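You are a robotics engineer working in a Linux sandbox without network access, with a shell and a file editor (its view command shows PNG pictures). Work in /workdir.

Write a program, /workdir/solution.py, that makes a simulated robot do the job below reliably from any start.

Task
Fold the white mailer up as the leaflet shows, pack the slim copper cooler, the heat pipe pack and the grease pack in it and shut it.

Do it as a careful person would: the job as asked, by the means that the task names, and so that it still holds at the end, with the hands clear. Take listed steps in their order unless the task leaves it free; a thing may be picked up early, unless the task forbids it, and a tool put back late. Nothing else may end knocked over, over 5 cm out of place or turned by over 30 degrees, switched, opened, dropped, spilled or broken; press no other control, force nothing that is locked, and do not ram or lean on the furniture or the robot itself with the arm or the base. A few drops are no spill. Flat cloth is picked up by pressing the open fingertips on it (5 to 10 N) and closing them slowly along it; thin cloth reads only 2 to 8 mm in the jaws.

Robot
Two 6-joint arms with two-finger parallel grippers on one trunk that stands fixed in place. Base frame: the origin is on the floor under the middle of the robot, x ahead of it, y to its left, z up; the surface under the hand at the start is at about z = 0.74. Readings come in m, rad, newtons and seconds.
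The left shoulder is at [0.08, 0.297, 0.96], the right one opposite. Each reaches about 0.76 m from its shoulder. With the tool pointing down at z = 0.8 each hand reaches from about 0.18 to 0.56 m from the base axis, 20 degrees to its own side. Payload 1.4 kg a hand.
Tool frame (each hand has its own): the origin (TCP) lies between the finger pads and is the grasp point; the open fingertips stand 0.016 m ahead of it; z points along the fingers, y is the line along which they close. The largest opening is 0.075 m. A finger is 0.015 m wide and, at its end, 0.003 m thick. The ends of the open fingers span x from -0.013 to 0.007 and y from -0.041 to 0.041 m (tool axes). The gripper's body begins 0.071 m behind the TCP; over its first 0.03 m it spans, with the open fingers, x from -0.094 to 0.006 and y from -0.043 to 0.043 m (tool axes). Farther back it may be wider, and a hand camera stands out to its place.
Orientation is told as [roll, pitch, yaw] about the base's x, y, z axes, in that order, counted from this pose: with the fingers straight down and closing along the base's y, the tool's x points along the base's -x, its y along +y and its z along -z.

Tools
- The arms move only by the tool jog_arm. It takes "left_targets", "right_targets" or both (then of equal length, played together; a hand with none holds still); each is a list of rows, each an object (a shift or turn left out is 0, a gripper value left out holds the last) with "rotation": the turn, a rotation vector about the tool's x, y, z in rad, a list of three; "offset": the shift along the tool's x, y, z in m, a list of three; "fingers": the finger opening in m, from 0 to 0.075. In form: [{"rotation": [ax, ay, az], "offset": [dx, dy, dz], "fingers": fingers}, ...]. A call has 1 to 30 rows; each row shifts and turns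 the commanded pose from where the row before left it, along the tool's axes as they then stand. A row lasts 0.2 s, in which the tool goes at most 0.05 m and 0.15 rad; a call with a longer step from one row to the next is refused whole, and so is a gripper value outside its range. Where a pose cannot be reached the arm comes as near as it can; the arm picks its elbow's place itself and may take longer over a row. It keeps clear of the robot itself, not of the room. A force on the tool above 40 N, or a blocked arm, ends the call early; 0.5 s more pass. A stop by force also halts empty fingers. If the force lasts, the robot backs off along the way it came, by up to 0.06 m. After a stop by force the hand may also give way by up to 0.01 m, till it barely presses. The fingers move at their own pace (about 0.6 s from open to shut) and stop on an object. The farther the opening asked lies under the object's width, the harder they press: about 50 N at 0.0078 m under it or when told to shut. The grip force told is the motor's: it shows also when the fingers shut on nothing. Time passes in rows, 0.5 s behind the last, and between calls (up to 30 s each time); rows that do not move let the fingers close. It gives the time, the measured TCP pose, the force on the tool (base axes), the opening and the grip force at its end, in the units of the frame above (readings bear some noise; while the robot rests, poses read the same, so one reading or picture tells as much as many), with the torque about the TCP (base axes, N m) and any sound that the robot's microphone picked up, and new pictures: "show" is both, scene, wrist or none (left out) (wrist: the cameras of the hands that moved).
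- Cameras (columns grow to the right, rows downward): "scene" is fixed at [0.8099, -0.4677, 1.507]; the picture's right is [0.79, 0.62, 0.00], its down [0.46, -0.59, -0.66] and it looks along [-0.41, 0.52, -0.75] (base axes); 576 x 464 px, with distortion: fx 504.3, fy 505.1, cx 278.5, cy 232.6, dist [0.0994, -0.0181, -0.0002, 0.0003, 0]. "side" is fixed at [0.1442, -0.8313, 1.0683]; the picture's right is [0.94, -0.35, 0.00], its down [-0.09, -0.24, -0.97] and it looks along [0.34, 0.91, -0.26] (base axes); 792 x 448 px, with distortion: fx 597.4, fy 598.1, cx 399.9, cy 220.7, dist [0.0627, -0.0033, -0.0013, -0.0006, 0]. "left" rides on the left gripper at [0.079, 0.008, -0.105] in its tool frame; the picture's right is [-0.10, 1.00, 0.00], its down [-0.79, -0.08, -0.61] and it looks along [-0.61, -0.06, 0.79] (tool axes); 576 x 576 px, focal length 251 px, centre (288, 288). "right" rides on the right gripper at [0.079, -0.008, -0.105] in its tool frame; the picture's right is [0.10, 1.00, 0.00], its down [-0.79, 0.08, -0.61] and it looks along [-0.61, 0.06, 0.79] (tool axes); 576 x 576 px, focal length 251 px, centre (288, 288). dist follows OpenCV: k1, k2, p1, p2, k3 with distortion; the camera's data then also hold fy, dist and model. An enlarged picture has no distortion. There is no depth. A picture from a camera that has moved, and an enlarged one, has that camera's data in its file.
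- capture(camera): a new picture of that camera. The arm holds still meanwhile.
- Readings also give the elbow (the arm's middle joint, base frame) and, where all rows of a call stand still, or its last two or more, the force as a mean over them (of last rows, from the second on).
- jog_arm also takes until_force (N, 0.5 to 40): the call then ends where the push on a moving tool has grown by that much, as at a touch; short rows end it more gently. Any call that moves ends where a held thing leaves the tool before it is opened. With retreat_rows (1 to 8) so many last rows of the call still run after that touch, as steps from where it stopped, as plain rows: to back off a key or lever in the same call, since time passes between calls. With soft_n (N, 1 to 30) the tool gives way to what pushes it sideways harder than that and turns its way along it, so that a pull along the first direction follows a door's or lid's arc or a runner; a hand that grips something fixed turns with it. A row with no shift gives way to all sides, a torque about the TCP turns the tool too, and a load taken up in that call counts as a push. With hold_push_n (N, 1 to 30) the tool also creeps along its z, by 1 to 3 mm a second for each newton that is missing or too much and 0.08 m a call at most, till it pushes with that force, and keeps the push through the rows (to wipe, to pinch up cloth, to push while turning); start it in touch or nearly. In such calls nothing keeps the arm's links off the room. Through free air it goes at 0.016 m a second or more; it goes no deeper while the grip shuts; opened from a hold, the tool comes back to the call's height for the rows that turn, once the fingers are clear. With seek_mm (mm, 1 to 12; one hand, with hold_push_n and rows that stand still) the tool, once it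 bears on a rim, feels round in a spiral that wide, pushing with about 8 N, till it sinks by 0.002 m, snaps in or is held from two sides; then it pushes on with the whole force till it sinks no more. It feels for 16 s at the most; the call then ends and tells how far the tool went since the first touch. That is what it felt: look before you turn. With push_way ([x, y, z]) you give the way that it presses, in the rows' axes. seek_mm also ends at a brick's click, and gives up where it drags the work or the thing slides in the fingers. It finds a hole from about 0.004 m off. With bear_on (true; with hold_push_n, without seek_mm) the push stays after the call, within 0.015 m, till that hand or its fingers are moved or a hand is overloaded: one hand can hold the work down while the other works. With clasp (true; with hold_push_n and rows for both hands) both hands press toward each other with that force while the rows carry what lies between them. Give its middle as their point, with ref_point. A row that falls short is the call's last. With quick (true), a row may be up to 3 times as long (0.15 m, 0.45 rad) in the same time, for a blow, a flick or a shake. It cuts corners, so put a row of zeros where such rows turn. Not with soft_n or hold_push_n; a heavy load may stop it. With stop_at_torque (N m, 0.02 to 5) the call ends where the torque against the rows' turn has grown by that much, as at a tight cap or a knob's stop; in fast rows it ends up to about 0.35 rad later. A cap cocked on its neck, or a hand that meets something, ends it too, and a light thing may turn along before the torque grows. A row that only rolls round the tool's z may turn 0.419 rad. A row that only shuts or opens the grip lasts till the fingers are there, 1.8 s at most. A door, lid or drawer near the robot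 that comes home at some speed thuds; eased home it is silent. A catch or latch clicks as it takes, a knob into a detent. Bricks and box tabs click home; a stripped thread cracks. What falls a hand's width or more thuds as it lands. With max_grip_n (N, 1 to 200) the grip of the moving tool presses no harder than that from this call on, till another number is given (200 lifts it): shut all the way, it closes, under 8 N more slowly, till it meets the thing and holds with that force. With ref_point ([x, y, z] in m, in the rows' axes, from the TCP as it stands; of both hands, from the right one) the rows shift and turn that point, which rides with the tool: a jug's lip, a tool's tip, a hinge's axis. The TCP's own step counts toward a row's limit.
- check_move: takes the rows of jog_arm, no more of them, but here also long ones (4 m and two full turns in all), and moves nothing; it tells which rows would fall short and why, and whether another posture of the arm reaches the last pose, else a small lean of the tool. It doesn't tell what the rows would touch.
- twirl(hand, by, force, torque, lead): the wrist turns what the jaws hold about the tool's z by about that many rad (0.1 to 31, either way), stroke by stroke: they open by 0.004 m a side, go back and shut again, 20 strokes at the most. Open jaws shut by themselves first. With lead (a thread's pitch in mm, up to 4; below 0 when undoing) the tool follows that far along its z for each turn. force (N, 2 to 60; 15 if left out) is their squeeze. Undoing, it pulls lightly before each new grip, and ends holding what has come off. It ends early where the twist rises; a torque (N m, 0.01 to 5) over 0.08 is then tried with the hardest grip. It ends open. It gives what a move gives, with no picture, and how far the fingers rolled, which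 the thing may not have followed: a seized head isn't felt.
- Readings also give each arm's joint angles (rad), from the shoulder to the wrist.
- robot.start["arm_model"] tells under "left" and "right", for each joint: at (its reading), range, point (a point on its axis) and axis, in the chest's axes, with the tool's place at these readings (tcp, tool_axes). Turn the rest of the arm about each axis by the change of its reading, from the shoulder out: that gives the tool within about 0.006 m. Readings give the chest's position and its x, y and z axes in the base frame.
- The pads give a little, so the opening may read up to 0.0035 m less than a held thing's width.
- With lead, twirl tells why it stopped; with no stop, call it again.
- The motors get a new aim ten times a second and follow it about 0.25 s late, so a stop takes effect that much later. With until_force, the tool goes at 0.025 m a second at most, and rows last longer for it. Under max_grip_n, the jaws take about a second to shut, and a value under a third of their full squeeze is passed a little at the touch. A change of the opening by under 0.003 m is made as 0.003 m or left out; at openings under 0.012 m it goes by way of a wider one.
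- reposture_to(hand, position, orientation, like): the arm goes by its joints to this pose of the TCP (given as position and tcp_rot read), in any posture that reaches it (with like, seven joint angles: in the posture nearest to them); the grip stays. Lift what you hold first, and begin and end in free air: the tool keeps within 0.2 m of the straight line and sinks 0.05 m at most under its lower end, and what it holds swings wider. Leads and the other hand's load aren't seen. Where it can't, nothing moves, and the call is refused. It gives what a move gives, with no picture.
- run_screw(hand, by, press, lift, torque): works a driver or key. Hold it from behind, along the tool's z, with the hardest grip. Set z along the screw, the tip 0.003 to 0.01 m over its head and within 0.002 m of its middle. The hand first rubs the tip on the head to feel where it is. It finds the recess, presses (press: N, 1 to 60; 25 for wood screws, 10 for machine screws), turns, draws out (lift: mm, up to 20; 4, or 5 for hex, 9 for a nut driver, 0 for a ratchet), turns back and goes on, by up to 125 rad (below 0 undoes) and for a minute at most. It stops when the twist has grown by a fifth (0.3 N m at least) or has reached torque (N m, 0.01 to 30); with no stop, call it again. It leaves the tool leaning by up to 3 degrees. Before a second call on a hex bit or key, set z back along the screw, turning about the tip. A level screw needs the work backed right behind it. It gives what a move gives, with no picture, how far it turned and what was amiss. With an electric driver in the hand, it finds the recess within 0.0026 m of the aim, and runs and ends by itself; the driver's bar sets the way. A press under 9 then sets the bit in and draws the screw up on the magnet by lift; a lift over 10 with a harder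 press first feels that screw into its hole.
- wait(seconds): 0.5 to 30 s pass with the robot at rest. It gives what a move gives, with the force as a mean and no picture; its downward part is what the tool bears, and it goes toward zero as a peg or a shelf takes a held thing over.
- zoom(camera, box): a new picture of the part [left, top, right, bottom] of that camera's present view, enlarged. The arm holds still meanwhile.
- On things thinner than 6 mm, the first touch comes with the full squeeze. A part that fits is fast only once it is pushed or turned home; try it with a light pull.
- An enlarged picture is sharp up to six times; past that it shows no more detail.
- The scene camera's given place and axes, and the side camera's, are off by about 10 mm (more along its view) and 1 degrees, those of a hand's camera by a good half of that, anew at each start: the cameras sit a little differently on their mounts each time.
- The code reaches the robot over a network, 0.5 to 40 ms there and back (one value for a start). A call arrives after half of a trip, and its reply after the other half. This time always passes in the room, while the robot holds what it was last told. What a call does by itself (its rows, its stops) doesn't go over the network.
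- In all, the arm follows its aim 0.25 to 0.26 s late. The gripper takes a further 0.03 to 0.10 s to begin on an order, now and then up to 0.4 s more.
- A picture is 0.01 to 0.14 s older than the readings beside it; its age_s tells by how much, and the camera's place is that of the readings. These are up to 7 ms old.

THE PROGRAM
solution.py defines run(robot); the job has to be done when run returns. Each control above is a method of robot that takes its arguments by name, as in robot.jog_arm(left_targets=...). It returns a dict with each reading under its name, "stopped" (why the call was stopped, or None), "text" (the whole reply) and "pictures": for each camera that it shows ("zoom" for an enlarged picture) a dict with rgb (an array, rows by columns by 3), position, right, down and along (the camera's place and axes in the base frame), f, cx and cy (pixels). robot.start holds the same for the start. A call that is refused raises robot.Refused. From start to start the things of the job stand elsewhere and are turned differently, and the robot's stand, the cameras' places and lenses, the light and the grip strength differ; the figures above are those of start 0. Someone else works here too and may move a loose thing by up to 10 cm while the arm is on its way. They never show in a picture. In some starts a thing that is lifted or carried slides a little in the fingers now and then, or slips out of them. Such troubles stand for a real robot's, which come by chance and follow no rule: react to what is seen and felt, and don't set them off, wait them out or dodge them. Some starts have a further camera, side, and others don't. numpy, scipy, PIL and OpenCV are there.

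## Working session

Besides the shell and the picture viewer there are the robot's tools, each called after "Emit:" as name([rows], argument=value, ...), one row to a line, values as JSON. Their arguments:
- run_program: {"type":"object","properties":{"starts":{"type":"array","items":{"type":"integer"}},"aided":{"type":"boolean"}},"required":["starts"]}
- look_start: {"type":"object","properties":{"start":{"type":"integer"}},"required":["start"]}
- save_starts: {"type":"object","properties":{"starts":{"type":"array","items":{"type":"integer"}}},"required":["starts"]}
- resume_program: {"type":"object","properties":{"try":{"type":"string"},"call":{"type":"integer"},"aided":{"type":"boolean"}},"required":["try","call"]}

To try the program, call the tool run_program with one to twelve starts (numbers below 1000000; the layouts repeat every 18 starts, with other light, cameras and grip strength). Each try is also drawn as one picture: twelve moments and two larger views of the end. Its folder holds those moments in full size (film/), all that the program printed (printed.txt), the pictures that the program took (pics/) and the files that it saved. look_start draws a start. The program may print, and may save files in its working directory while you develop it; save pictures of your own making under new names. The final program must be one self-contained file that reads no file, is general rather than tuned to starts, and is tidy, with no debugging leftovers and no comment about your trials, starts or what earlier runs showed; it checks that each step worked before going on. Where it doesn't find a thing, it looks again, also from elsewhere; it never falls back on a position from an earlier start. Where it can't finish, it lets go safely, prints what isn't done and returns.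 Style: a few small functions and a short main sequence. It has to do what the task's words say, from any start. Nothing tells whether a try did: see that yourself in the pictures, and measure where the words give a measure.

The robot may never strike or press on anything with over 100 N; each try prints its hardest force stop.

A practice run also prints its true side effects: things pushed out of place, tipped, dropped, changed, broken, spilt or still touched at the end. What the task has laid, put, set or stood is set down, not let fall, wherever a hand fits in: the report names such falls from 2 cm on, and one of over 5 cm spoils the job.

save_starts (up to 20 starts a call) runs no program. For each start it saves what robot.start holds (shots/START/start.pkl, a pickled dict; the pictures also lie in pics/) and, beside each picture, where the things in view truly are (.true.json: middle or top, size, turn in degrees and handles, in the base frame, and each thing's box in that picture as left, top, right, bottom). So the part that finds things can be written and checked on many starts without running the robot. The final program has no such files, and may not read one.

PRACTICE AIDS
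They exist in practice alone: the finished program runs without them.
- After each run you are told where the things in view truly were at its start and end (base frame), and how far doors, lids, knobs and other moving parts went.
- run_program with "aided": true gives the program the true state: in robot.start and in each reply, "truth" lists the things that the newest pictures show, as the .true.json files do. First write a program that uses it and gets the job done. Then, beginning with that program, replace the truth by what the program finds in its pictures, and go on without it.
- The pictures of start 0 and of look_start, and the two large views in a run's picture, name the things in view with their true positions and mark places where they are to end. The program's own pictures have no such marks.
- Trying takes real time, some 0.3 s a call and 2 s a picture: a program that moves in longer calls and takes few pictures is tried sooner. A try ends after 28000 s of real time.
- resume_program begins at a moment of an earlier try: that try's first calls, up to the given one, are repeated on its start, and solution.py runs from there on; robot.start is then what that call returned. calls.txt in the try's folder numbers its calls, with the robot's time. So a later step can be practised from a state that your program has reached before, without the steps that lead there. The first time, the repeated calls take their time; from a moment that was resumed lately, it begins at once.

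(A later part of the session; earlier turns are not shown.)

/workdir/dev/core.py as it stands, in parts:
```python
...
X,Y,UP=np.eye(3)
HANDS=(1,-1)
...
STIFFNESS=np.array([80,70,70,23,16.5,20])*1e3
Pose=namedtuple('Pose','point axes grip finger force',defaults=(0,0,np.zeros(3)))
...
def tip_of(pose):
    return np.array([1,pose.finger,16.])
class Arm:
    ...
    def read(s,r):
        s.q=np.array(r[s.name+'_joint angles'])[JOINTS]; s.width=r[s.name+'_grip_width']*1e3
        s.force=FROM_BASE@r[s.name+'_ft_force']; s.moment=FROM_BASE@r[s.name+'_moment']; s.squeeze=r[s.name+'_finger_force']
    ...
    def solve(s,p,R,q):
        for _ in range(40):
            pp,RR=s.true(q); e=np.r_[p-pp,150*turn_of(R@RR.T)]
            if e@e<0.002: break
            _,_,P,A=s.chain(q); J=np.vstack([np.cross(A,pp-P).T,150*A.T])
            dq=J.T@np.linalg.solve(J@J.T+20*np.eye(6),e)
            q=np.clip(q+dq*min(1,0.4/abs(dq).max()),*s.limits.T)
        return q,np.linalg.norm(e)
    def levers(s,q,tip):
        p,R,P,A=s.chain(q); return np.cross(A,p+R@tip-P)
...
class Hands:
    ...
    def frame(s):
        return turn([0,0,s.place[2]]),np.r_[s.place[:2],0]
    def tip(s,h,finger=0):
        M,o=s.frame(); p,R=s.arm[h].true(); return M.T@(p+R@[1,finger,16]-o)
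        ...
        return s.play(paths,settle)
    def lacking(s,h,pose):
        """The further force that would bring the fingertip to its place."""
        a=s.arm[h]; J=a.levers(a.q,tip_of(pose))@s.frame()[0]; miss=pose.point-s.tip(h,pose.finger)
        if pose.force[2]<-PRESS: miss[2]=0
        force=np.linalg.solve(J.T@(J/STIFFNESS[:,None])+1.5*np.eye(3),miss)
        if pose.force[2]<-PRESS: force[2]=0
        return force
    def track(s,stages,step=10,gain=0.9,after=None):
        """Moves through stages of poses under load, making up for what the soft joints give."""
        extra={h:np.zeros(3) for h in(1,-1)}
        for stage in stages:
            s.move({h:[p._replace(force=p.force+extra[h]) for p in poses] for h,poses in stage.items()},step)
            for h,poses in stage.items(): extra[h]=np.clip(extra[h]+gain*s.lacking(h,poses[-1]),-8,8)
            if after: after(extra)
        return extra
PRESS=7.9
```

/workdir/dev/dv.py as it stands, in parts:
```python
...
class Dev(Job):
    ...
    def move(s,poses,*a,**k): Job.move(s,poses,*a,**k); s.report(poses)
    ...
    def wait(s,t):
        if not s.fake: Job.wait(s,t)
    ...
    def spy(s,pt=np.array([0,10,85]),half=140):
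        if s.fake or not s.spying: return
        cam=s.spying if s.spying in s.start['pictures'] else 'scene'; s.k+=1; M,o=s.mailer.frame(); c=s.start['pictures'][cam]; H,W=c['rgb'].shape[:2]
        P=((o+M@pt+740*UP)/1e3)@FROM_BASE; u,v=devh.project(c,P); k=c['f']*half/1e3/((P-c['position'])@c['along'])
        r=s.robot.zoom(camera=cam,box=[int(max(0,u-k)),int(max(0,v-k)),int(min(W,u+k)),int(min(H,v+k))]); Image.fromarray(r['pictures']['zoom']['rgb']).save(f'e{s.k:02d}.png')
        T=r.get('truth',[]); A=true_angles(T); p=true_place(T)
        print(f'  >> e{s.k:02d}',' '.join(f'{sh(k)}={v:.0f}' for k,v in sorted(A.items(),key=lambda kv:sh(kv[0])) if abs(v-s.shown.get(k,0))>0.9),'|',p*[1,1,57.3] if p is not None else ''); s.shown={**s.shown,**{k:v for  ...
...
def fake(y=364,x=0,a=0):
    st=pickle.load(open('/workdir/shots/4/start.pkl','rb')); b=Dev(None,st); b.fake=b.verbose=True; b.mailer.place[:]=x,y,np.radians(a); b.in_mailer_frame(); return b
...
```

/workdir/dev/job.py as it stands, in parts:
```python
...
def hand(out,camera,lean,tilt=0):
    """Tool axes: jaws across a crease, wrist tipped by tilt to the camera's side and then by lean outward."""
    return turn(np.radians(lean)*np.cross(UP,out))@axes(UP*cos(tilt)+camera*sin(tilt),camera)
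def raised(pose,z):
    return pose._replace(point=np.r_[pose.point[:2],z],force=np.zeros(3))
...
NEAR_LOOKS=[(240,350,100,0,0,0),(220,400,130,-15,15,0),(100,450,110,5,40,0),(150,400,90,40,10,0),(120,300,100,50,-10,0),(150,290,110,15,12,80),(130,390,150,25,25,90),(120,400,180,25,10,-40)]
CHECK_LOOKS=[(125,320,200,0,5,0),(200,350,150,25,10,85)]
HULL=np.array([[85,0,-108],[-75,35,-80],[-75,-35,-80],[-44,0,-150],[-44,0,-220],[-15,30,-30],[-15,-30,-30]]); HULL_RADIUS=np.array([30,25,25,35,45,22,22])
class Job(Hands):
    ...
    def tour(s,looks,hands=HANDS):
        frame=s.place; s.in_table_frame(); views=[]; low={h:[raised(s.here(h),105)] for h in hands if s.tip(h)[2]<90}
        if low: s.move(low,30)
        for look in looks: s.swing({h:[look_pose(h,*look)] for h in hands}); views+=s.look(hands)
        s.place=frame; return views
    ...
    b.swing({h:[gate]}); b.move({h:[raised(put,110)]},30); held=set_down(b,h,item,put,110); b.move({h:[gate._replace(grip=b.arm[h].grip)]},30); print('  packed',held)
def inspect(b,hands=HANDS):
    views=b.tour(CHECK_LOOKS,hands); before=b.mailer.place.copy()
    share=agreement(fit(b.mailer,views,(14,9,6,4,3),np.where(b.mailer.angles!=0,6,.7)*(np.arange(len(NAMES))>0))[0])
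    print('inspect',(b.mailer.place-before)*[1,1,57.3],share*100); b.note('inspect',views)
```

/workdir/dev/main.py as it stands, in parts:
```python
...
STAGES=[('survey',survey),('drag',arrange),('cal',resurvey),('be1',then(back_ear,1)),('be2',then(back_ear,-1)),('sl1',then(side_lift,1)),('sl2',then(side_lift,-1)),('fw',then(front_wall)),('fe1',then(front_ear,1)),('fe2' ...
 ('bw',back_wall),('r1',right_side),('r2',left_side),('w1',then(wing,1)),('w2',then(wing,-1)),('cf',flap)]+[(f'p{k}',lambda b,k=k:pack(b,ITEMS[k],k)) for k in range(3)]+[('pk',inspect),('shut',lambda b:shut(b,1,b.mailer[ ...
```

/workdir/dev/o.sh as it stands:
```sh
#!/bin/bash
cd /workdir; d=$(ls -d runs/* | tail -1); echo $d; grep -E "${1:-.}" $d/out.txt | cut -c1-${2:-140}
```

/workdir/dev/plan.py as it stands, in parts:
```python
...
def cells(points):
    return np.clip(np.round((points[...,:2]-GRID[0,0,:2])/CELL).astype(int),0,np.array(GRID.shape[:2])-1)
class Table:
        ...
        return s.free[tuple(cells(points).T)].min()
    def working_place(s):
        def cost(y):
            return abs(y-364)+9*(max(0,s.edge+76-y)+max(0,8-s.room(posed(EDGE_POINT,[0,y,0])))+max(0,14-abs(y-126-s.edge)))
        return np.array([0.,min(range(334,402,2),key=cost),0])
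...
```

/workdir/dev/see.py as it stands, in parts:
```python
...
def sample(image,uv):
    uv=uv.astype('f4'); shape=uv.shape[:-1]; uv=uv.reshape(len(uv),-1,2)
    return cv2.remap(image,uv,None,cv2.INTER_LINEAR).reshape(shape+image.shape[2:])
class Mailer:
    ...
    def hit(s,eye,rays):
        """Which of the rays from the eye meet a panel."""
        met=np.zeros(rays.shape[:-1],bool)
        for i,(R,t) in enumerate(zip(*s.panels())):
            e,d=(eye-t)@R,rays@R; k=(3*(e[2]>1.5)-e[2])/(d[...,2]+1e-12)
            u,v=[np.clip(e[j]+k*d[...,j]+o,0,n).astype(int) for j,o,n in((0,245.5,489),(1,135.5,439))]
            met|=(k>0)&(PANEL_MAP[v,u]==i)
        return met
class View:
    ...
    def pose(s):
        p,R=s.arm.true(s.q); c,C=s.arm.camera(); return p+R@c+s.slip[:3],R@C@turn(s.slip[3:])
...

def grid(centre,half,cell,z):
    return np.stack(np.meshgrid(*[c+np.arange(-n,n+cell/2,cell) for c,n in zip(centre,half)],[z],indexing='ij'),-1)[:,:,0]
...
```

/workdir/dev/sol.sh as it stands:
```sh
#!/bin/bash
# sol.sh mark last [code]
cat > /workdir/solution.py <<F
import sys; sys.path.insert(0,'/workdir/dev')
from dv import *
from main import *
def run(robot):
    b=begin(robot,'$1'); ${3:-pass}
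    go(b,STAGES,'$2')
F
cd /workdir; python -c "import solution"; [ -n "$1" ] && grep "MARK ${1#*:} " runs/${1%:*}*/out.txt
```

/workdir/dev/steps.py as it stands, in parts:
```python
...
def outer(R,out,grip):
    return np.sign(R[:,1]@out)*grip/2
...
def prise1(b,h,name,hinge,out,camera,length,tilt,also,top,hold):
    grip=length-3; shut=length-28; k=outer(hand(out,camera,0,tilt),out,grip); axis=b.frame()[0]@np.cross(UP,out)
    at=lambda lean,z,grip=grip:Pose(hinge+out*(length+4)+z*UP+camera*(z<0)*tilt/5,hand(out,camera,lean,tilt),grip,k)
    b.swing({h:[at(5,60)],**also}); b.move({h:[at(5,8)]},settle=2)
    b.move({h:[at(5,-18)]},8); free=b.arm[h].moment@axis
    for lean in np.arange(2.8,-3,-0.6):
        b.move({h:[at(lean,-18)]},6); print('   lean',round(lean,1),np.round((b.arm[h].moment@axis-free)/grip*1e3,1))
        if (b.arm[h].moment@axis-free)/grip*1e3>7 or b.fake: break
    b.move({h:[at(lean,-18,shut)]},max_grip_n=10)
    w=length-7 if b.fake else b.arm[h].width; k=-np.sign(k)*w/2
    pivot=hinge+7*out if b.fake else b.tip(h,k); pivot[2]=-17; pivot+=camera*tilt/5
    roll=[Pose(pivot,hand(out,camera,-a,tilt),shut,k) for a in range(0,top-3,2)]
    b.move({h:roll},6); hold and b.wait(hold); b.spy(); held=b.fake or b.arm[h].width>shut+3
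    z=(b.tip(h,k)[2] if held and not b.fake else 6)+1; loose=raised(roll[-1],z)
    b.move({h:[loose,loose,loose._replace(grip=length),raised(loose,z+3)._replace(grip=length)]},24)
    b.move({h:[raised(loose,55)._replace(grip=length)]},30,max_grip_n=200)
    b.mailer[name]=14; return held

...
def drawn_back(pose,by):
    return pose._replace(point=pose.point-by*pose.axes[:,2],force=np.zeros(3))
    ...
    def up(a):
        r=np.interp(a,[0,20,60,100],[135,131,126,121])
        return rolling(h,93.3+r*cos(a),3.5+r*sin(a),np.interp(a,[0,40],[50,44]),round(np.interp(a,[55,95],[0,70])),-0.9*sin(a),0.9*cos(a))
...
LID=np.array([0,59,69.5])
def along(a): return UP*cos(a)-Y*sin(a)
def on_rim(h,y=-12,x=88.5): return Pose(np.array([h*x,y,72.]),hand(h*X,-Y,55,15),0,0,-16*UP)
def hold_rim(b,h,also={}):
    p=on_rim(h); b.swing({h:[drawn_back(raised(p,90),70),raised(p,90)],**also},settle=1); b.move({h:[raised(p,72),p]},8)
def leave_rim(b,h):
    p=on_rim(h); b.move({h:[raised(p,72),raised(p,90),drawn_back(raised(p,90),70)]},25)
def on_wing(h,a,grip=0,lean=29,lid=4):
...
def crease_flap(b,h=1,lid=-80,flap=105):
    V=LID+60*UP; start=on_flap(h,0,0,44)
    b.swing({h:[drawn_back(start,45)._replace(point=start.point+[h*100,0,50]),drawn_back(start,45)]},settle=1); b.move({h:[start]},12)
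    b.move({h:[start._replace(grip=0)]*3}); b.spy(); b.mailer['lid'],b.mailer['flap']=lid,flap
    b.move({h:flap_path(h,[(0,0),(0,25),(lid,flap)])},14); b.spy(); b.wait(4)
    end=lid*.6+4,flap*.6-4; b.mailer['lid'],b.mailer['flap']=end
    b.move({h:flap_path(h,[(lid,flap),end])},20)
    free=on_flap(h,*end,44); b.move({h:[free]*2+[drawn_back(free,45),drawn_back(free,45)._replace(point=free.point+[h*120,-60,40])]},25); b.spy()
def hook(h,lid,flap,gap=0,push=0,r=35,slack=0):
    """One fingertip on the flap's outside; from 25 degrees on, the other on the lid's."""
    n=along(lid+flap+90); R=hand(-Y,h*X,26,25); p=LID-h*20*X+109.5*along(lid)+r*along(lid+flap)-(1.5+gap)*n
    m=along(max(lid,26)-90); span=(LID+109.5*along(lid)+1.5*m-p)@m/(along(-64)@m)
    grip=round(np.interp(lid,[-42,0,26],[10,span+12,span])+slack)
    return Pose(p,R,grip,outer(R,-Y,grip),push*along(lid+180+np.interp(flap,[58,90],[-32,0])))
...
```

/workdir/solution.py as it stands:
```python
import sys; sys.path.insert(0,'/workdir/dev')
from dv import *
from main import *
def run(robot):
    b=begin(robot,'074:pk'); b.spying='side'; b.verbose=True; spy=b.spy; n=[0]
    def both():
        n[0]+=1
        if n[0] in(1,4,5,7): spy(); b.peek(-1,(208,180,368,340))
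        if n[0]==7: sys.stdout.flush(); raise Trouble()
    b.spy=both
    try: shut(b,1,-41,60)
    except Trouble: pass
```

View /workdir/pics/m.png

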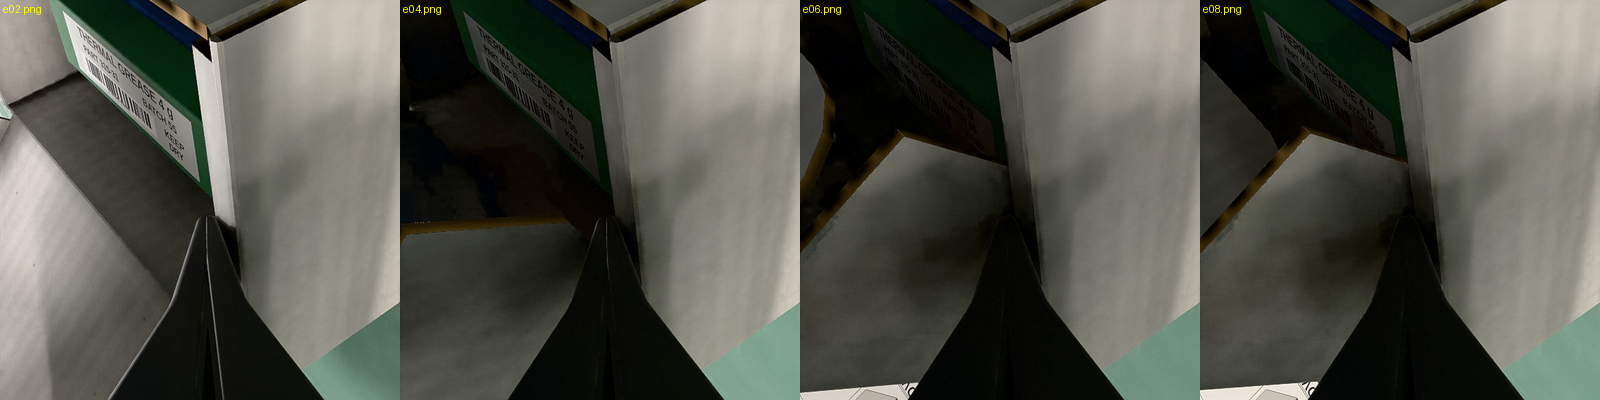

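```bash
cd /workdir/dev; python - <<'E'
c=open('steps.py').read()
c=c[:c.index('def hook(')]+'''def hook(h,lid,flap,gap=0,push=0,slack=0):
    """One fingertip on the flap's outside; from 25 degrees on, the other on the lid's."""
    n=along(lid+flap+90); R=hand(-Y,h*X,26,25); p=LID-h*20*X+109.5*along(lid)+35*along(lid+flap)-(1.5+gap)*n
    m=along(max(lid,26)-90); span=(LID+109.5*along(lid)+1.5*m-p)@m/(along(-64)@m)
    grip=min(75,round(np.interp(lid,[-42,0,26],[10,span+12,span])+slack))
    return Pose(p,R,grip,outer(R,-Y,grip),push*along(lid+180+np.interp(flap,[58,90],[-32,0]))+np.interp(lid,[15,35],[0,1.5])*(gap==0)*along(lid+90))
def on_lid(h,a,grip,tilt,press=0,s=80,gap=0):
    R=hand(-Y,h*X,tilt,25)
    return Pose(LID-h*20*X+s*along(a)-(3+gap)*along(a+90),R,grip,-outer(R,-Y,grip),press*along(a+90))
TUCK=[(-20,72,3,1),(5,88,0,2),(24,100,0,2.5),(36,110,0,3.5),(46,116,0,3.5),(58,117,0,3.5),(70,114,0,3.5)]
def shut(b,h=1):
    lid,flap=b.mailer['lid'],b.mailer['flap']; start=hook(h,lid,flap,24,0,20*(lid>0)); up=drawn_back(start,45); rim=on_rim(-h,91.5,40)
    hold_rim(b,-h,{h:[up._replace(point=up.point+[h*120,-30,20]),up]},rim); b.move({h:[start]},12); b.spy()
    stops=[(lid,flap,10,0)]+[s for s in TUCK if s[0]>min(lid+4,40)]
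    stages=[{h:[hook(h,*s) for s in np.linspace(u,v,4)[1:]]} for u,v in zip(stops,stops[1:])]
    b.track(stages,10,after=lambda e:(print('   extra',e[h]),b.spy()))
    w=stages[-1][h][-1].grip
    b.move({h:[on_lid(h,70,w+15,20,2),on_lid(h,74,70,10,2.5)]},6); b.spy()
    b.mailer['lid'],b.mailer['flap']=90,90
    b.move({h:[on_lid(h,a,70,8,3) for a in(80,85,90)]+[on_lid(h,92,70,8,9)]},6); b.spy(); b.wait(8)
    b.move({h:[on_lid(h,90,70,8,gap=g) for g in(0,30,150)]},15); b.spy(); leave_rim(b,-h,rim)
'''
c=c.replace('''def on_rim(h,y=-12,x=88.5): return Pose(np.array([h*x,y,72.]),hand(h*X,-Y,55,15),0,0,-16*UP)
def hold_rim(b,h,also={}):
    p=on_rim(h); b.swing''','''def on_rim(h,x=90,lean=55): return Pose(np.array([h*x,-12,72.]),hand(h*X,-Y,lean,15),0,0,-16*UP)
def hold_rim(b,h,also={},p=None):
    p=p or on_rim(h); b.swing''').replace('''def leave_rim(b,h):
    p=on_rim(h);''','''def leave_rim(b,h,p=None):
    p=p or on_rim(h);''')
c=c.replace("start.point+[h*100,0,50]","start.point+[h*110,-35,25]")
c=c.replace("b.move({h:[raised(loose,55)._replace(grip=length)]},30,max_grip_n=200)","b.move({h:[raised(loose,40)._replace(grip=length,axes=hand(out,camera,-20,tilt)),raised(loose,105)._replace(grip=length,axes=hand(out,camera,0,tilt))]},30,max_grip_n=200)").replace("b.mailer[name]=14","b.mailer[name]=12")
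open('steps.py','w').write(c)
c=open('see.py').read()
c=c.replace("def grid(centre",'''def scan(mailer,views,table,choices):
    """Tries each choice of angles and keeps the one whose silhouette best fills the card seen against the mat."""
    uv=np.stack(np.meshgrid(np.arange(2,576,5.),np.arange(2,400,5.)),-1); evidence=[]
    for v in views:
        eye,rays=v.rays(uv); floor=eye+rays*eye[2]/np.maximum(-rays[...,2:],1e-3); card=sample(v.card,uv)*sample(v.open,uv)
        evidence.append((eye,rays,np.where(table.is_bare(floor),card,np.minimum(card,0))))
    scores=[]
    for choice in choices:
        for name,angle in choice.items(): mailer[name]=angle
        scores.append(sum(card[mailer.hit(eye,rays)].sum() for eye,rays,card in evidence))
    for name,angle in choices[np.argmax(scores)].items(): mailer[name]=angle
    return np.array(scores)
def grid(centre''')
open('see.py','w').write(c)
c=open('plan.py').read()
c=c.replace("    def working_place","    def is_bare(s,points):\n        return (s.free[tuple(np.moveaxis(cells(points),-1,0))]>8)&(points[...,1]>s.edge+8)&(abs(points[...,:2]-[0,400])<[520,400]).all(-1)\n    def working_place")
open('plan.py','w').write(c)
c=open('job.py').read()
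c=c.replace("CHECK_LOOKS=[(125,320,200,0,5,0),(200,350,150,25,10,85)]","CHECK_LOOKS=[(125,320,200,0,5,0),(200,350,150,25,10,85)]\nLID_LOOKS=[(110,420,275,18,15,85),(230,350,170,30,10,85),(135,320,230,0,15,0)]")
c=c.replace("def inspect(b,hands=HANDS):\n    views=b.tour(CHECK_LOOKS,hands)","def inspect(b,hands=HANDS):\n    views=b.tour(LID_LOOKS if b.mailer['outer',-1] >60 else CHECK_LOOKS,hands)")
open('job.py','w').write(c)
c=open('main.py').read()
c=c.replace("('shut',lambda b:shut(b,1,b.mailer['lid'],b.mailer['flap']))","('shut',shut)")
open('main.py','w').write(c)
E
cat > fk.py <<'E'
import sys; sys.path.insert(0,'/workdir/dev')
from dv import *; from main import *
import steps,main
steps.inspect=main.inspect=lambda *a:None
b=fake(*eval(sys.argv[1]+','))
exec(sys.argv[2])
E
python fk.py 364 "
for k in NAMES[1:]: b.mailer[k]=90
b.mailer['lid'],b.mailer['flap']=-41,60
b.in_table_frame()
for L in LID_LOOKS: b.swing({h:[look_pose(h,*L)] for h in HANDS})
b.in_mailer_frame(); shut(b)" | grep -v extra | cut -c1-130 | head -12; ./sol.sh 074:pk end "b.spying='side'; b.mailer['flap']=60"
```

```text
R [110 420 275] q [29, 15, 77, 66, 82, -52] 
L [-110  420  275] q [29, 15, 77, 66, 82, -52] 
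R [230 350 170] q [4, -4, 122, 48, 61, -75] 
L [-230  350  170] q [4, -4, 122, 48, 61, -75] 
R [135 320 230] q [33, 4, 99, 65, 98, 32] 
L [-135  320  230] q [33, 4, 99, 65, 98, 32] 
L [-92. -12.  90.] q [17, 14, 134, 1, 59, 31] 
R [ -1. 126. 230.] q [37, 29, 74, 42, 84, -57] 
L [-92. -12.  72.] q [17, 18, 136, -4, 59, 31] o-:-1(f+1 t0) i-:2(f-1 t0)
R [-20. 144. 194.] q [37, 35, 72, 38, 85, -57] 
R [-20.  72. 197.] q [43, 23, 89, 32, 88, -52] 
R [-20.  14. 178.] q [48, 16, 101, 27, 91, -48] 
----- MARK pk call 899 t 844
```

Emit:
resume_program(try="074_start4", call=899, aided=true)

```text
start 4: the program ran to its end; ended at 900 s after 59 calls; force stops 0; side effects: none; picture: runs/077_start4/film.png
truly, at the start (base frame, m): white mailer middle [0.359, 0.013, 0.741], turned -90.0 degrees; slim copper cooler middle [0.464, 0.322, 0.748], turned 128.0 degrees; white mailer inside top [0.363, 0.013, 0.743], turned -90.0 degrees; heat pipe pack middle [0.448, -0.297, 0.748], turned -32.0 degrees; grease pack middle [0.633, 0.233, 0.748], turned -173.0 degrees; white mailer right outer wall middle [0.358, -0.115, 0.741], turned to -0.0 degrees (shut 90.0, open 0.0); white mailer right front ear middle [0.269, -0.101, 0.741], turned to -0.0 degrees (shut 90.0, open 0.0); white mailer right wall top middle [0.358, -0.152, 0.741], turned to 0.0 degrees (shut 90.0, open 0.0); white mailer right inner wall middle [0.358, -0.189, 0.741], turned to 0.0 degrees (shut 90.0, open 0.0); white mailer right back ear middle [0.448, -0.103, 0.741], turned to 0.0 degrees (shut 90.0, open 0.0); white mailer front wall middle [0.269, 0.014, 0.741], turned to 0.0 degrees (shut 90.0, open 0.0); white mailer back wall middle [0.45, 0.012, 0.741], turned to -0.0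 degrees (shut 90.0, open 0.0); white mailer right lid wing middle [0.538, -0.096, 0.741], turned to 0.0 degrees (shut 90.0, open 0.0); white mailer left front ear middle [0.271, 0.129, 0.741], turned to -0.0 degrees (shut 90.0, open 0.0); white mailer lid middle [0.539, 0.011, 0.741], turned to -0.0 degrees (shut 90.0, open 0.0); white mailer left outer wall middle [0.361, 0.14, 0.741], turned to -0.0 degrees (shut 90.0, open 0.0)
truly, at the end (base frame, m): white mailer middle [0.353, -0.018, 0.741], turned -102.0 degrees; slim copper cooler middle [0.352, -0.016, 0.751], turned 76.0 degrees; white mailer inside top [0.357, -0.019, 0.743], turned -102.0 degrees; heat pipe pack middle [0.359, -0.021, 0.767], turned 75.0 degrees; grease pack middle [0.36, -0.011, 0.783], turned 76.0 degrees; white mailer right lid wing middle [0.352, -0.103, 0.855], turned to 86.4 degrees (shut 90.0, open 0.0); white mailer tuck flap middle [0.348, -0.017, 0.915], turned to 73.8 degrees (shut 90.0, open 0.0); white mailer lid middle [0.393, -0.027, 0.862], turned to 15.3 degrees (shut 90.0, open 0.0); white mailer right wall top middle [0.334, -0.106, 0.81], turned to 82.0 degrees (shut 90.0, open 0.0); white mailer left lid wing middle [0.387, 0.06, 0.855], turned to 86.6 degrees (shut 90.0, open 0.0); white mailer right inner wall middle [0.335, -0.102, 0.777], turned to 97.4 degrees (shut 90.0, open 0.0); white mailer right outer wall middle [0.333, -0.109, 0.776], turned to 89.6 degrees (shut 90.0, open 0.0); white mailer right front ear middle [0.303, -0.099, 0.774], turned to 89.5 degrees (shut 90.0, open 0.0); white mailer left wall top middle [0.372, 0.07, 0.809], turned to 93.0 degrees (shut 90.0, open 0.0); white mailer back wall middle [0.408, -0.03, 0.776], turned to 90.7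 degrees (shut 90.0, open 0.0); white mailer front wall middle [0.298, -0.006, 0.775], turned to 89.4 degrees (shut 90.0, open 0.0)
truly, parts that move: white mailer right outer wall turns from 90 (shut) to 0 (open) degrees: -0 at the start, -0 to 89.6 on the way, 89.6 at the end; white mailer right front ear turns from 90 (shut) to 0 (open) degrees: -0 at the start, -0 to 89.5 on the way, 89.5 at the end; white mailer right wall top turns from 90 (shut) to 0 (open) degrees: 0 at the start, 0 to 82 on the way, 82 at the end; white mailer right inner wall turns from 90 (shut) to 0 (open) degrees: 0 at the start, 0 to 97.4 on the way, 97.4 at the end; white mailer right back ear turns from 90 (shut) to 0 (open) degrees: 0 at the start, 0 to 89.5 on the way, 89.5 at the end; white mailer front wall turns from 90 (shut) to 0 (open) degrees: 0 at the start, 0 to 89.4 on the way, 89.4 at the end; white mailer back wall turns from 90 (shut) to 0 (open) degrees: -0 at the start, -0 to 91.1 on the way, 90.7 at the end; white mailer right lid wing turns from 90 (shut) to 0 (open) degrees: 0 at the start, 0 to 88.4 on the way, 86.4 at the end
```

```bash
cd /workdir; dev/o.sh . 120
```

```text
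runs/077_start4
  >> e01 B=89 F=89 Fl=58 L=-41 | [  7. 377.  -2.]
   extra [-0.3 -0.9  0.4]
  >> e02 Fl=65 L=-19 | [  7. 377.  -2.]
   extra [-1.  -1.1  0. ]
  >> e03 Fl=86 L=7 | [  7. 377.  -2.]
   extra [-2.1  0.5 -0.3]
  >> e04 Fl=96 L=34 w+=87 w-=88 | [  7. 377.  -2.]
   extra [-3.   2.3  0.3]
  >> e05 Fl=104 L=50 w+=88 | [  7. 377.  -2.]
   extra [-4.3  3.6 -0.2]
  >> e06 Fl=114 L=55 | [  7. 377.  -2.]
   extra [-4.5  2.9 -0.7]
  >> e07 Fl=126 L=53 be-=90 | [  7. 377.  -2.]
   extra [-3.4  0.  -0.9]
  >> e08 Fl=133 L=48 | [  7. 377.  -2.]
  >> e09 B=91 Fl=102 L=32 w+=87 | [ 12. 369.  -6.]
  >> e10 Fl=114 L=38 | [ 12. 369.  -6.]
   STOPPED stopped in row 11 (right hand): the held thing left the tool; the commanded pose is now the measured one
  >> e11 Fl=74 L=21 w-=86 | [ 18. 353. -12.]
----- MARK shut call 943 t 888
inspect [ 10.7 -23.6  -8.8] [81.1 63.4 84.4 81.  67.1 83.2]
  >> n12 t=900 place-true [  0.3 -13.    1. ] B=91/87 Fl=74/88 L=15/89 be+=90/73 be-=90/84 i+=97/88 i-=86/77 t+=82/74 t-
----- MARK end call 958 t 900
```

```bash
cd /workdir/dev; python - <<'E'
c=open('core.py').read()
a=c.index("    def lacking"); z=c.index("PRESS=7.9")
c=c[:a]+'''    def lacking(s,h,pose,loose):
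        """The further force that would bring the fingertip to its place, but for the loose direction."""
        a=s.arm[h]; keep=np.eye(3)-np.outer(loose,loose); J=a.levers(a.q,tip_of(pose))@s.frame()[0]@keep
        return np.linalg.solve(J.T@(J/STIFFNESS[:,None])+1.5*np.eye(3),keep@(pose.point-s.tip(h,pose.finger)))
    def track(s,stages,step=10,gain=0.9,after=None,loose=np.zeros(3)):
        """Moves through stages of poses under load, making up for what the soft joints give."""
        extra={h:np.zeros(3) for h in(1,-1)}
        for stage in stages:
            s.move({h:[p._replace(force=p.force+extra[h]) for p in poses] for h,poses in stage.items()},step)
            for h,poses in stage.items(): extra[h]=np.clip(extra[h]+gain*s.lacking(h,poses[-1],UP if poses[-1].force[2]<-PRESS else loose),-8,8)
            if after: after(extra)
        return extra
'''+c[z:]
open('core.py','w').write(c)
c=open('steps.py').read()
a=c.index("    hold_rim(b,-h,{h:[up._replace"); z=c.index("    w=stages[-1]")
c=c[:a]+'''    hold_rim(b,-h,{h:[up._replace(point=up.point+[h*120,-30,20]),up]},rim); b.move({h:[start]},12,settle=1); b.spy()
    stops=[(lid,flap,10,0)]+[s for s in TUCK if s[0]>min(lid+4,40)]
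    stages=[{h:[hook(h,*s)]} for u,v in zip(stops,stops[1:]) for s in np.linspace(u,v,4)[1:]]
    b.track(stages,10,.8,after=lambda e:(print('   extra',e[h]),b.spy()),loose=X)
'''+c[z:]
c=c.replace("(36,110,0,3.5),(46,116,0,3.5),(58,117,0,3.5),(70,114,0,3.5)","(36,110,0,3),(46,116,0,3),(58,116,0,3),(70,112,0,3)")
open('steps.py','w').write(c)
E
./sol.sh 074:pk end "b.spying='side'; b.mailer['flap']=60; b.verbose=True"
```

```text
----- MARK pk call 899 t 844
```

Emit:
resume_program(try="074_start4", call=899, aided=true)

```text
start 4: the program ran to its end; ended at 915 s after 101 calls; force stops 0; side effects: none; picture: runs/078_start4/film.png
truly, at the start (base frame, m): white mailer middle [0.359, 0.013, 0.741], turned -90.0 degrees; slim copper cooler middle [0.464, 0.322, 0.748], turned 128.0 degrees; white mailer inside top [0.363, 0.013, 0.743], turned -90.0 degrees; heat pipe pack middle [0.448, -0.297, 0.748], turned -32.0 degrees; grease pack middle [0.633, 0.233, 0.748], turned -173.0 degrees; white mailer right outer wall middle [0.358, -0.115, 0.741], turned to -0.0 degrees (shut 90.0, open 0.0); white mailer right front ear middle [0.269, -0.101, 0.741], turned to -0.0 degrees (shut 90.0, open 0.0); white mailer right wall top middle [0.358, -0.152, 0.741], turned to 0.0 degrees (shut 90.0, open 0.0); white mailer right inner wall middle [0.358, -0.189, 0.741], turned to 0.0 degrees (shut 90.0, open 0.0); white mailer right back ear middle [0.448, -0.103, 0.741], turned to 0.0 degrees (shut 90.0, open 0.0); white mailer front wall middle [0.269, 0.014, 0.741], turned to 0.0 degrees (shut 90.0, open 0.0); white mailer back wall middle [0.45, 0.012, 0.741], turned to -0.0 degrees (shut 90.0, open 0.0); white mailer right lid wing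 middle [0.538, -0.096, 0.741], turned to 0.0 degrees (shut 90.0, open 0.0); white mailer left front ear middle [0.271, 0.129, 0.741], turned to -0.0 degrees (shut 90.0, open 0.0); white mailer lid middle [0.539, 0.011, 0.741], turned to -0.0 degrees (shut 90.0, open 0.0); white mailer left outer wall middle [0.361, 0.14, 0.741], turned to -0.0 degrees (shut 90.0, open 0.0)
truly, at the end (base frame, m): white mailer middle [0.377, -0.008, 0.741], turned -92.0 degrees; slim copper cooler middle [0.377, -0.007, 0.751], turned 88.0 degrees; heat pipe pack middle [0.385, -0.01, 0.767], turned 87.0 degrees; grease pack middle [0.384, 0.0, 0.783], turned 88.0 degrees; white mailer right wall top middle [0.375, -0.098, 0.81], turned to 82.0 degrees (shut 90.0, open 0.0); white mailer left wall top middle [0.38, 0.082, 0.809], turned to 93.1 degrees (shut 90.0, open 0.0); white mailer left front ear middle [0.349, 0.083, 0.774], turned to 89.5 degrees (shut 90.0, open 0.0); white mailer left lid wing middle [0.382, 0.074, 0.782], turned to 89.1 degrees (shut 90.0, open 0.0); white mailer right lid wing middle [0.376, -0.091, 0.782], turned to 89.2 degrees (shut 90.0, open 0.0); white mailer right front ear middle [0.343, -0.097, 0.774], turned to 89.5 degrees (shut 90.0, open 0.0); white mailer left outer wall middle [0.38, 0.085, 0.776], turned to 89.6 degrees (shut 90.0, open 0.0); white mailer right outer wall middle [0.374, -0.102, 0.776], turned to 89.6 degrees (shut 90.0, open 0.0); white mailer right inner wall middle [0.375, -0.095, 0.777], turned to 97.4 degrees (shut 90.0, open 0.0); white mailer left inner wall middle [0.38, 0.078, 0.776], turned to 86.3 degrees (shut 90.0, open 0.0); white mailer lid middle [0.378, -0.008, 0.807], turned to 91.2 degrees (shut 90.0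, open 0.0); white mailer left back ear middle [0.411, 0.081, 0.774], turned to 89.5 degrees (shut 90.0, open 0.0)
truly, parts that move: white mailer right outer wall turns from 90 (shut) to 0 (open) degrees: -0 at the start, -0 to 89.6 on the way, 89.6 at the end; white mailer right front ear turns from 90 (shut) to 0 (open) degrees: -0 at the start, -0 to 89.5 on the way, 89.5 at the end; white mailer right wall top turns from 90 (shut) to 0 (open) degrees: 0 at the start, 0 to 82 on the way, 82 at the end; white mailer right inner wall turns from 90 (shut) to 0 (open) degrees: 0 at the start, 0 to 97.4 on the way, 97.4 at the end; white mailer right back ear turns from 90 (shut) to 0 (open) degrees: 0 at the start, 0 to 89.5 on the way, 89.5 at the end; white mailer front wall turns from 90 (shut) to 0 (open) degrees: 0 at the start, 0 to 89.4 on the way, 89.3 at the end; white mailer back wall turns from 90 (shut) to 0 (open) degrees: -0 at the start, -0 to 91.1 on the way, 91.1 at the end; white mailer right lid wing turns from 90 (shut) to 0 (open) degrees: 0 at the start, 0 to 89.2 on the way, 89.2 at the end
```

```bash
cd /workdir; dev/o.sh . 200 | tr -s ' ' | sed 's/ F \[[^]]*\]//; s/ t [0-9]*$//' | awk '/^R/{printf "\n%s",$0;next}{printf " %s",$0}' | cut -c1-170 | head -30
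```

```text
 runs/078_start4 L [-92. -12. 90.] e [-1. 0.8 -4.8] w 0.0/45
R [ -1. 126. 230.] e [0. 1.1 1.8] w 8.7/0 L [-92. -12. 72.] e [-0.7 -2.7 -5.3] w 0.0/45
R [-20. 144. 193.] e [-0.3 0.2 1.9] w 8.7/0  >> e01 B=89 F=89 Fl=58 L=-41 | [ 7. 377. -2.]
R [-20. 111. 195.] e [ 3.5 4. -1.7] w 8.7/0  extra [ 0. -0.8 0.4]  >> e02 Fl=62 L=-33 | [ 7. 377. -2.]
R [-20. 91. 198.] e [ 2. 1. -2.2] w 11.8/0  extra [ 0. -1. 0.7]  >> e03 Fl=64 L=-26 | [ 7. 377. -2.]
R [-20. 72. 197.] e [ 2.1 2.4 -0.8] w 17.7/0  extra [ 0. -1.5 0.9]  >> e04 Fl=66 L=-19 | [ 7. 377. -2.]
R [-20. 51. 194.] e [1.5 4.2 2.3] w 26.6/0  extra [ 0. -2.1 0.8]  >> e05 Fl=68 L=-11 | [ 7. 377. -2.]
R [-20. 31. 188.] e [2. 0.3 1.5] w 37.4/0  extra [ 0. -2. 0.6]  >> e06 Fl=77 L=-1 | [ 7. 377. -2.]
R [-20. 14. 178.] e [ 2.5 -1.7 1.2] w 43.3/0  extra [ 0. -1.7 0.4]  >> e07 Fl=86 L=9 | [ 7. 377. -2.]
R [-20. 3. 170.] e [ 3.3 -3.9 -0.6] w 43.3/0  extra [ 0. -1.1 0.3]  >> e08 Fl=91 L=17 | [ 7. 377. -2.]
R [-20. -7. 161.] e [ 4.1 -3.7 -0.9] w 40.5/0  extra [ 0. -0.5 0.2]  >> e09 Fl=94 L=23 | [ 7. 377. -2.]
R [-20. -15. 151.] e [ 4.6 -4.5 -2.2] w 37.4/0  extra [0. 0.1 0.3]  >> e10 Fl=99 L=31 w-=88 | [ 7. 377. -2.]
R [-20. -20. 144.] e [ 4.6 -3.8 -1. ] w 37.4/0  extra [0. 0.7 0.2]  >> e11 Fl=102 L=34 w+=87 | [ 7. 377. -2.]
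R [-20. -23. 137.] e [ 5.4 -3.2 -1.8] w 37.4/1  extra [0. 1.1 0.3]  >> e12 Fl=106 L=38 | [ 7. 377. -2.]
R [-20. -26. 130.] e [ 4.9 -4.1 -3.1] w 34.6/0  extra [0. 1.7 0.5]  >> e13 Fl=112 L=42 w-=89 | [ 7. 377. -2.]
R [-20. -29. 124.] e [ 5.7 -2.7 -1.9] w 34.6/1  extra [0. 2. 0.6]  >> e14 Fl=115 L=45 | [ 7. 377. -2.]
R [-20. -30. 118.] e [ 5.7 -0.7 0.2] w 34.8/1  extra [0. 2.1 0.6]  >> e15 Fl=119 L=47 | [ 7. 377. -2.]
R [-20. -32. 113.] e [ 5.7 -0.2 -2.4] w 34.8/1  extra [0. 2. 0.9]  >> e16 Fl=123 L=48 | [ 7. 377. -2.]
R [-20. -35. 106.] e [5.2 4.8 1.5] w 37.6/1  extra [0. 1.3 1. ]  >> e17 L=45 | [ 7. 377. -2.]
R [-20. -37. 100.] e [4. 6.6 3.5] w 37.8/1  extra [0. 0.4 0.9]  >> e18 Fl=126 L=47 | [ 7. 377. -2.]
R [-20. -39. 93.] e [3.1 6.2 4.3] w 38.4/2  extra [ 0. -0.4 0.6]  >> e19 Fl=128 L=49 be-=90 | [ 7. 377. -2.]
R [-20. -41. 86.] e [1.6 6.5 4.6] w 40.3/3  extra [ 0. -1.2 0.3]  >> e20 L=53 w+=88 | [ 7. 377. -2.]
R [-20. -43. 79.] e [0.9 4.9 3.6] w 43.3/2  extra [ 0. -1.8 0. ]  >> e21 Fl=127 L=58 | [ 7. 377. -2.]
R [-20. -44. 72.] e [0.8 2.6 3. ] w 49.4/2  extra [ 0. -2.1 -0.3]  >> e22 B=90 Fl=122 L=62 | [ 7. 377. -2.]
R [-20. -17. 94.] e [ 0.7 16.9 8.1] w 70.7/2  >> e23 Fl=106 L=56 | [ 7. 377. -2.]
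R [-20. -21. 70.] e [ 3.3 8.3 -4.1] w 70.7/2  >> e24 Fl=88 L=91 | [ 7. 377. -2.]
R [-20. -21. 222.] e [6.8 8.9 0.3] w 70.3/0  >> e25 | [ 8. 377. -2.] L [-135. -30. 142.] e [-0.5 2.9 -3.1] w 0.0/44 ----- MARK shut call 985
R [110 420 275] e [6.8 1.2 1.5] w 75.0/0 L [-110 420 275] e [ 1.8 1.9 -3.9] w 75.0/0
R [230 350 170] e [3. 2.8 4.1] w 75.0/0 L [-230 350 170] e [ 1.7 1.2 -4.1] w 75.0/0
R [135 320 230] e [1.8 1.4 0.1] w 75.0/0 L [-135 320 230] e [-1.3 0.7 -5.6] w 75.0/0 inspect [ 0.7 -0.2 0.2] [87. 89. 81. 80.3 84.4 75.1]  >> n26 t=915 place-true [ 0.3 -
```

```bash
cd /workdir/dev; python - <<'E'
c=open('steps.py').read()
a=c.index("    b.track(stages,10,.8"); z=c.index("    b.move({h:[on_lid(h,90,70,8,gap=g)")
c=c[:a]+'''    w=stages[-1][h][-1].grip; stages+=[{h:[on_lid(h,a,grip,tilt,4)]} for a,grip,tilt in((72,w+12,22),(75,70,14),(82,70,8))]
    b.track(stages,10,.8,after=lambda e:(print('   extra',e[h]),b.spy()),loose=X)
    b.mailer['lid'],b.mailer['flap']=90,90
    b.move({h:[on_lid(h,92,70,8,9)]},6); b.spy(); b.wait(8)
'''+c[z:]
c=c.replace("(36,110,0,3),(46,116,0,3),(58,116,0,3),(70,112,0,3)","(36,108,0,3.5),(46,112,0,3.5),(58,112,0,3),(70,108,0,2)").replace("np.interp(lid,[15,35],[0,1.5])","np.interp(lid,[25,38,52],[0,1.5,3.5])")
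open('steps.py','w').write(c)
E
cat > st.sh <<'E'
#!/bin/bash
/workdir/dev/o.sh . 200 | tr -s ' ' | sed 's/ F \[[^]]*\]//; s/ t [0-9]*$//' | awk '/^R/{printf "\n%s",$0;next}{printf " %s",$0}' | sed 's/| \[.*//' | cut -c1-130
E
chmod +x st.sh; ./sol.sh 074:pk end "b.spying='side'; b.mailer['flap']=60; b.verbose=True"
```

```text
----- MARK pk call 899 t 844
```

Emit:
resume_program(try="074_start4", call=899, aided=true)

```text
start 4: the program ran to its end; ended at 913 s after 107 calls; force stops 0; side effects: none; picture: runs/079_start4/film.png
truly, at the start (base frame, m): white mailer middle [0.359, 0.013, 0.741], turned -90.0 degrees; slim copper cooler middle [0.464, 0.322, 0.748], turned 128.0 degrees; white mailer inside top [0.363, 0.013, 0.743], turned -90.0 degrees; heat pipe pack middle [0.448, -0.297, 0.748], turned -32.0 degrees; grease pack middle [0.633, 0.233, 0.748], turned -173.0 degrees; white mailer right outer wall middle [0.358, -0.115, 0.741], turned to -0.0 degrees (shut 90.0, open 0.0); white mailer right front ear middle [0.269, -0.101, 0.741], turned to -0.0 degrees (shut 90.0, open 0.0); white mailer right wall top middle [0.358, -0.152, 0.741], turned to 0.0 degrees (shut 90.0, open 0.0); white mailer right inner wall middle [0.358, -0.189, 0.741], turned to 0.0 degrees (shut 90.0, open 0.0); white mailer right back ear middle [0.448, -0.103, 0.741], turned to 0.0 degrees (shut 90.0, open 0.0); white mailer front wall middle [0.269, 0.014, 0.741], turned to 0.0 degrees (shut 90.0, open 0.0); white mailer back wall middle [0.45, 0.012, 0.741], turned to -0.0 degrees (shut 90.0, open 0.0); white mailer right lid wing middle [0.538, -0.096, 0.741], turned to 0.0 degrees (shut 90.0, open 0.0); white mailer left front ear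 middle [0.271, 0.129, 0.741], turned to -0.0 degrees (shut 90.0, open 0.0); white mailer lid middle [0.539, 0.011, 0.741], turned to -0.0 degrees (shut 90.0, open 0.0); white mailer left outer wall middle [0.361, 0.14, 0.741], turned to -0.0 degrees (shut 90.0, open 0.0)
truly, at the end (base frame, m): white mailer middle [0.378, -0.009, 0.741], turned -92.0 degrees; slim copper cooler middle [0.377, -0.008, 0.751], turned 88.0 degrees; heat pipe pack middle [0.386, -0.011, 0.767], turned 87.0 degrees; grease pack middle [0.384, -0.001, 0.783], turned 88.0 degrees; white mailer right wall top middle [0.375, -0.099, 0.81], turned to 82.0 degrees (shut 90.0, open 0.0); white mailer left wall top middle [0.381, 0.081, 0.809], turned to 93.1 degrees (shut 90.0, open 0.0); white mailer left front ear middle [0.349, 0.082, 0.774], turned to 89.5 degrees (shut 90.0, open 0.0); white mailer right lid wing middle [0.377, -0.092, 0.782], turned to 89.2 degrees (shut 90.0, open 0.0); white mailer left lid wing middle [0.382, 0.073, 0.782], turned to 89.1 degrees (shut 90.0, open 0.0); white mailer right front ear middle [0.343, -0.098, 0.774], turned to 89.5 degrees (shut 90.0, open 0.0); white mailer left outer wall middle [0.381, 0.084, 0.776], turned to 89.6 degrees (shut 90.0, open 0.0); white mailer right outer wall middle [0.375, -0.103, 0.776], turned to 89.6 degrees (shut 90.0, open 0.0); white mailer right inner wall middle [0.375, -0.096, 0.777], turned to 97.4 degrees (shut 90.0, open 0.0); white mailer left inner wall middle [0.38, 0.077, 0.776], turned to 86.3 degrees (shut 90.0, open 0.0); white mailer lid middle [0.378, -0.009, 0.807], turned to 91.5 degrees (shut 90.0, open 0.0); white mailer left back ear middle [0.411, 0.08, 0.774], turned to 89.5 degrees (shut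 90.0, open 0.0)
truly, parts that move: white mailer right outer wall turns from 90 (shut) to 0 (open) degrees: -0 at the start, -0 to 89.6 on the way, 89.6 at the end; white mailer right front ear turns from 90 (shut) to 0 (open) degrees: -0 at the start, -0 to 89.5 on the way, 89.5 at the end; white mailer right wall top turns from 90 (shut) to 0 (open) degrees: 0 at the start, 0 to 82 on the way, 82 at the end; white mailer right inner wall turns from 90 (shut) to 0 (open) degrees: 0 at the start, 0 to 97.4 on the way, 97.4 at the end; white mailer right back ear turns from 90 (shut) to 0 (open) degrees: 0 at the start, 0 to 89.5 on the way, 89.5 at the end; white mailer front wall turns from 90 (shut) to 0 (open) degrees: 0 at the start, 0 to 89.4 on the way, 89.4 at the end; white mailer back wall turns from 90 (shut) to 0 (open) degrees: -0 at the start, -0 to 90.9 on the way, 90.9 at the end; white mailer right lid wing turns from 90 (shut) to 0 (open) degrees: 0 at the start, 0 to 89.2 on the way, 89.2 at the end
```

```bash
cd /workdir; dev/st.sh | sed -n 12,31p
```

```text
R [-20. -15. 151.] e [ 5. -0.9 1.3] w 37.4/1  extra [ 0. -0.4 -0.1]  >> e10 Fl=99 L=29 w-=88 
R [-20. -20. 145.] e [ 6.2 -2.6 -1.7] w 37.4/0  extra [ 0. -0.1 0. ]  >> e11 Fl=102 L=34 w+=87 w-=88 
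R [-20. -24. 138.] e [ 6.2 -4.6 -3.9] w 37.4/1  extra [0. 0.5 0.4]  >> e12 Fl=104 L=40 
R [-20. -27. 131.] e [ 6.5 -5.3 -5.6] w 37.6/0  extra [0. 1. 0.9]  >> e13 Fl=108 L=45 
R [-20. -30. 125.] e [ 6.1 -4.3 -3.7] w 37.6/1  extra [0. 1.5 1.2]  >> e14 Fl=109 L=48 
R [-20. -32. 119.] e [ 6.9 -5. -4.2] w 37.6/1  extra [0. 2.1 1.5]  >> e15 L=51 
R [-20. -34. 114.] e [ 7.2 -5.4 -5.3] w 37.6/1  extra [0. 2.7 2. ]  >> e16 Fl=110 L=55 w+=88 
R [-20. -37. 107.] e [ 7.2 -4.7 -4.8] w 37.6/2  extra [0. 3.2 2.5]  >> e17 Fl=111 L=59 
R [-20. -40. 100.] e [ 6.9 -3.4 -2.2] w 37.6/2  extra [0. 3.7 2.6]  >> e18 Fl=112 L=61 
R [-20. -41. 93.] e [ 7.1 -2.9 -2.8] w 40.9/2  extra [0. 4. 2.9]  >> e19 L=65 
R [-20. -44. 86.] e [ 7.3 -0.6 -2.5] w 44.3/1  extra [0. 3.9 3.2]  >> e20 L=69 
R [-20. -45. 79.] e [ 6.9 -0.8 -0.6] w 44.3/1  extra [0. 4. 3.3]  >> e21 L=72 
R [-20. -47. 72.] e [6.7 0.7 0.9] w 49.6/1  extra [0. 3.9 3.2]  >> e22 Fl=110 L=73 
R [-20. -16. 97.] e [ 6.6 11.2 2.4] w 61.6/0  extra [0. 2. 3.6]  >> e23 Fl=102 L=72 
R [-20. -17. 93.] e [4.9 6.2 1.4] w 70.5/0  extra [0. 1. 3.9]  >> e24 
R [-20. -20. 84.] e [ 1.5 11. 9.3] w 70.5/0  extra [ 0. -0.2 3.2]  >> e25 
R [-20. -21. 70.] e [ 3. 2.1 -4.1] w 70.5/0  >> e26 Fl=88 L=92 be-=91 
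R [-20. -21. 222.] e [5. 4.7 1.2] w 70.5/0  >> e27 B=91 
R [110 420 275] e [7. 3.3 2.4] w 75.0/0 L [-110 420 275] e [ 0.7 1.6 -5.3] w 74.7/0
R [230 350 170] e [4.5 2.5 3.4] w 75.0/0 L [-230 350 170] e [ 0.3 2.5 -3.1] w 74.7/0
```

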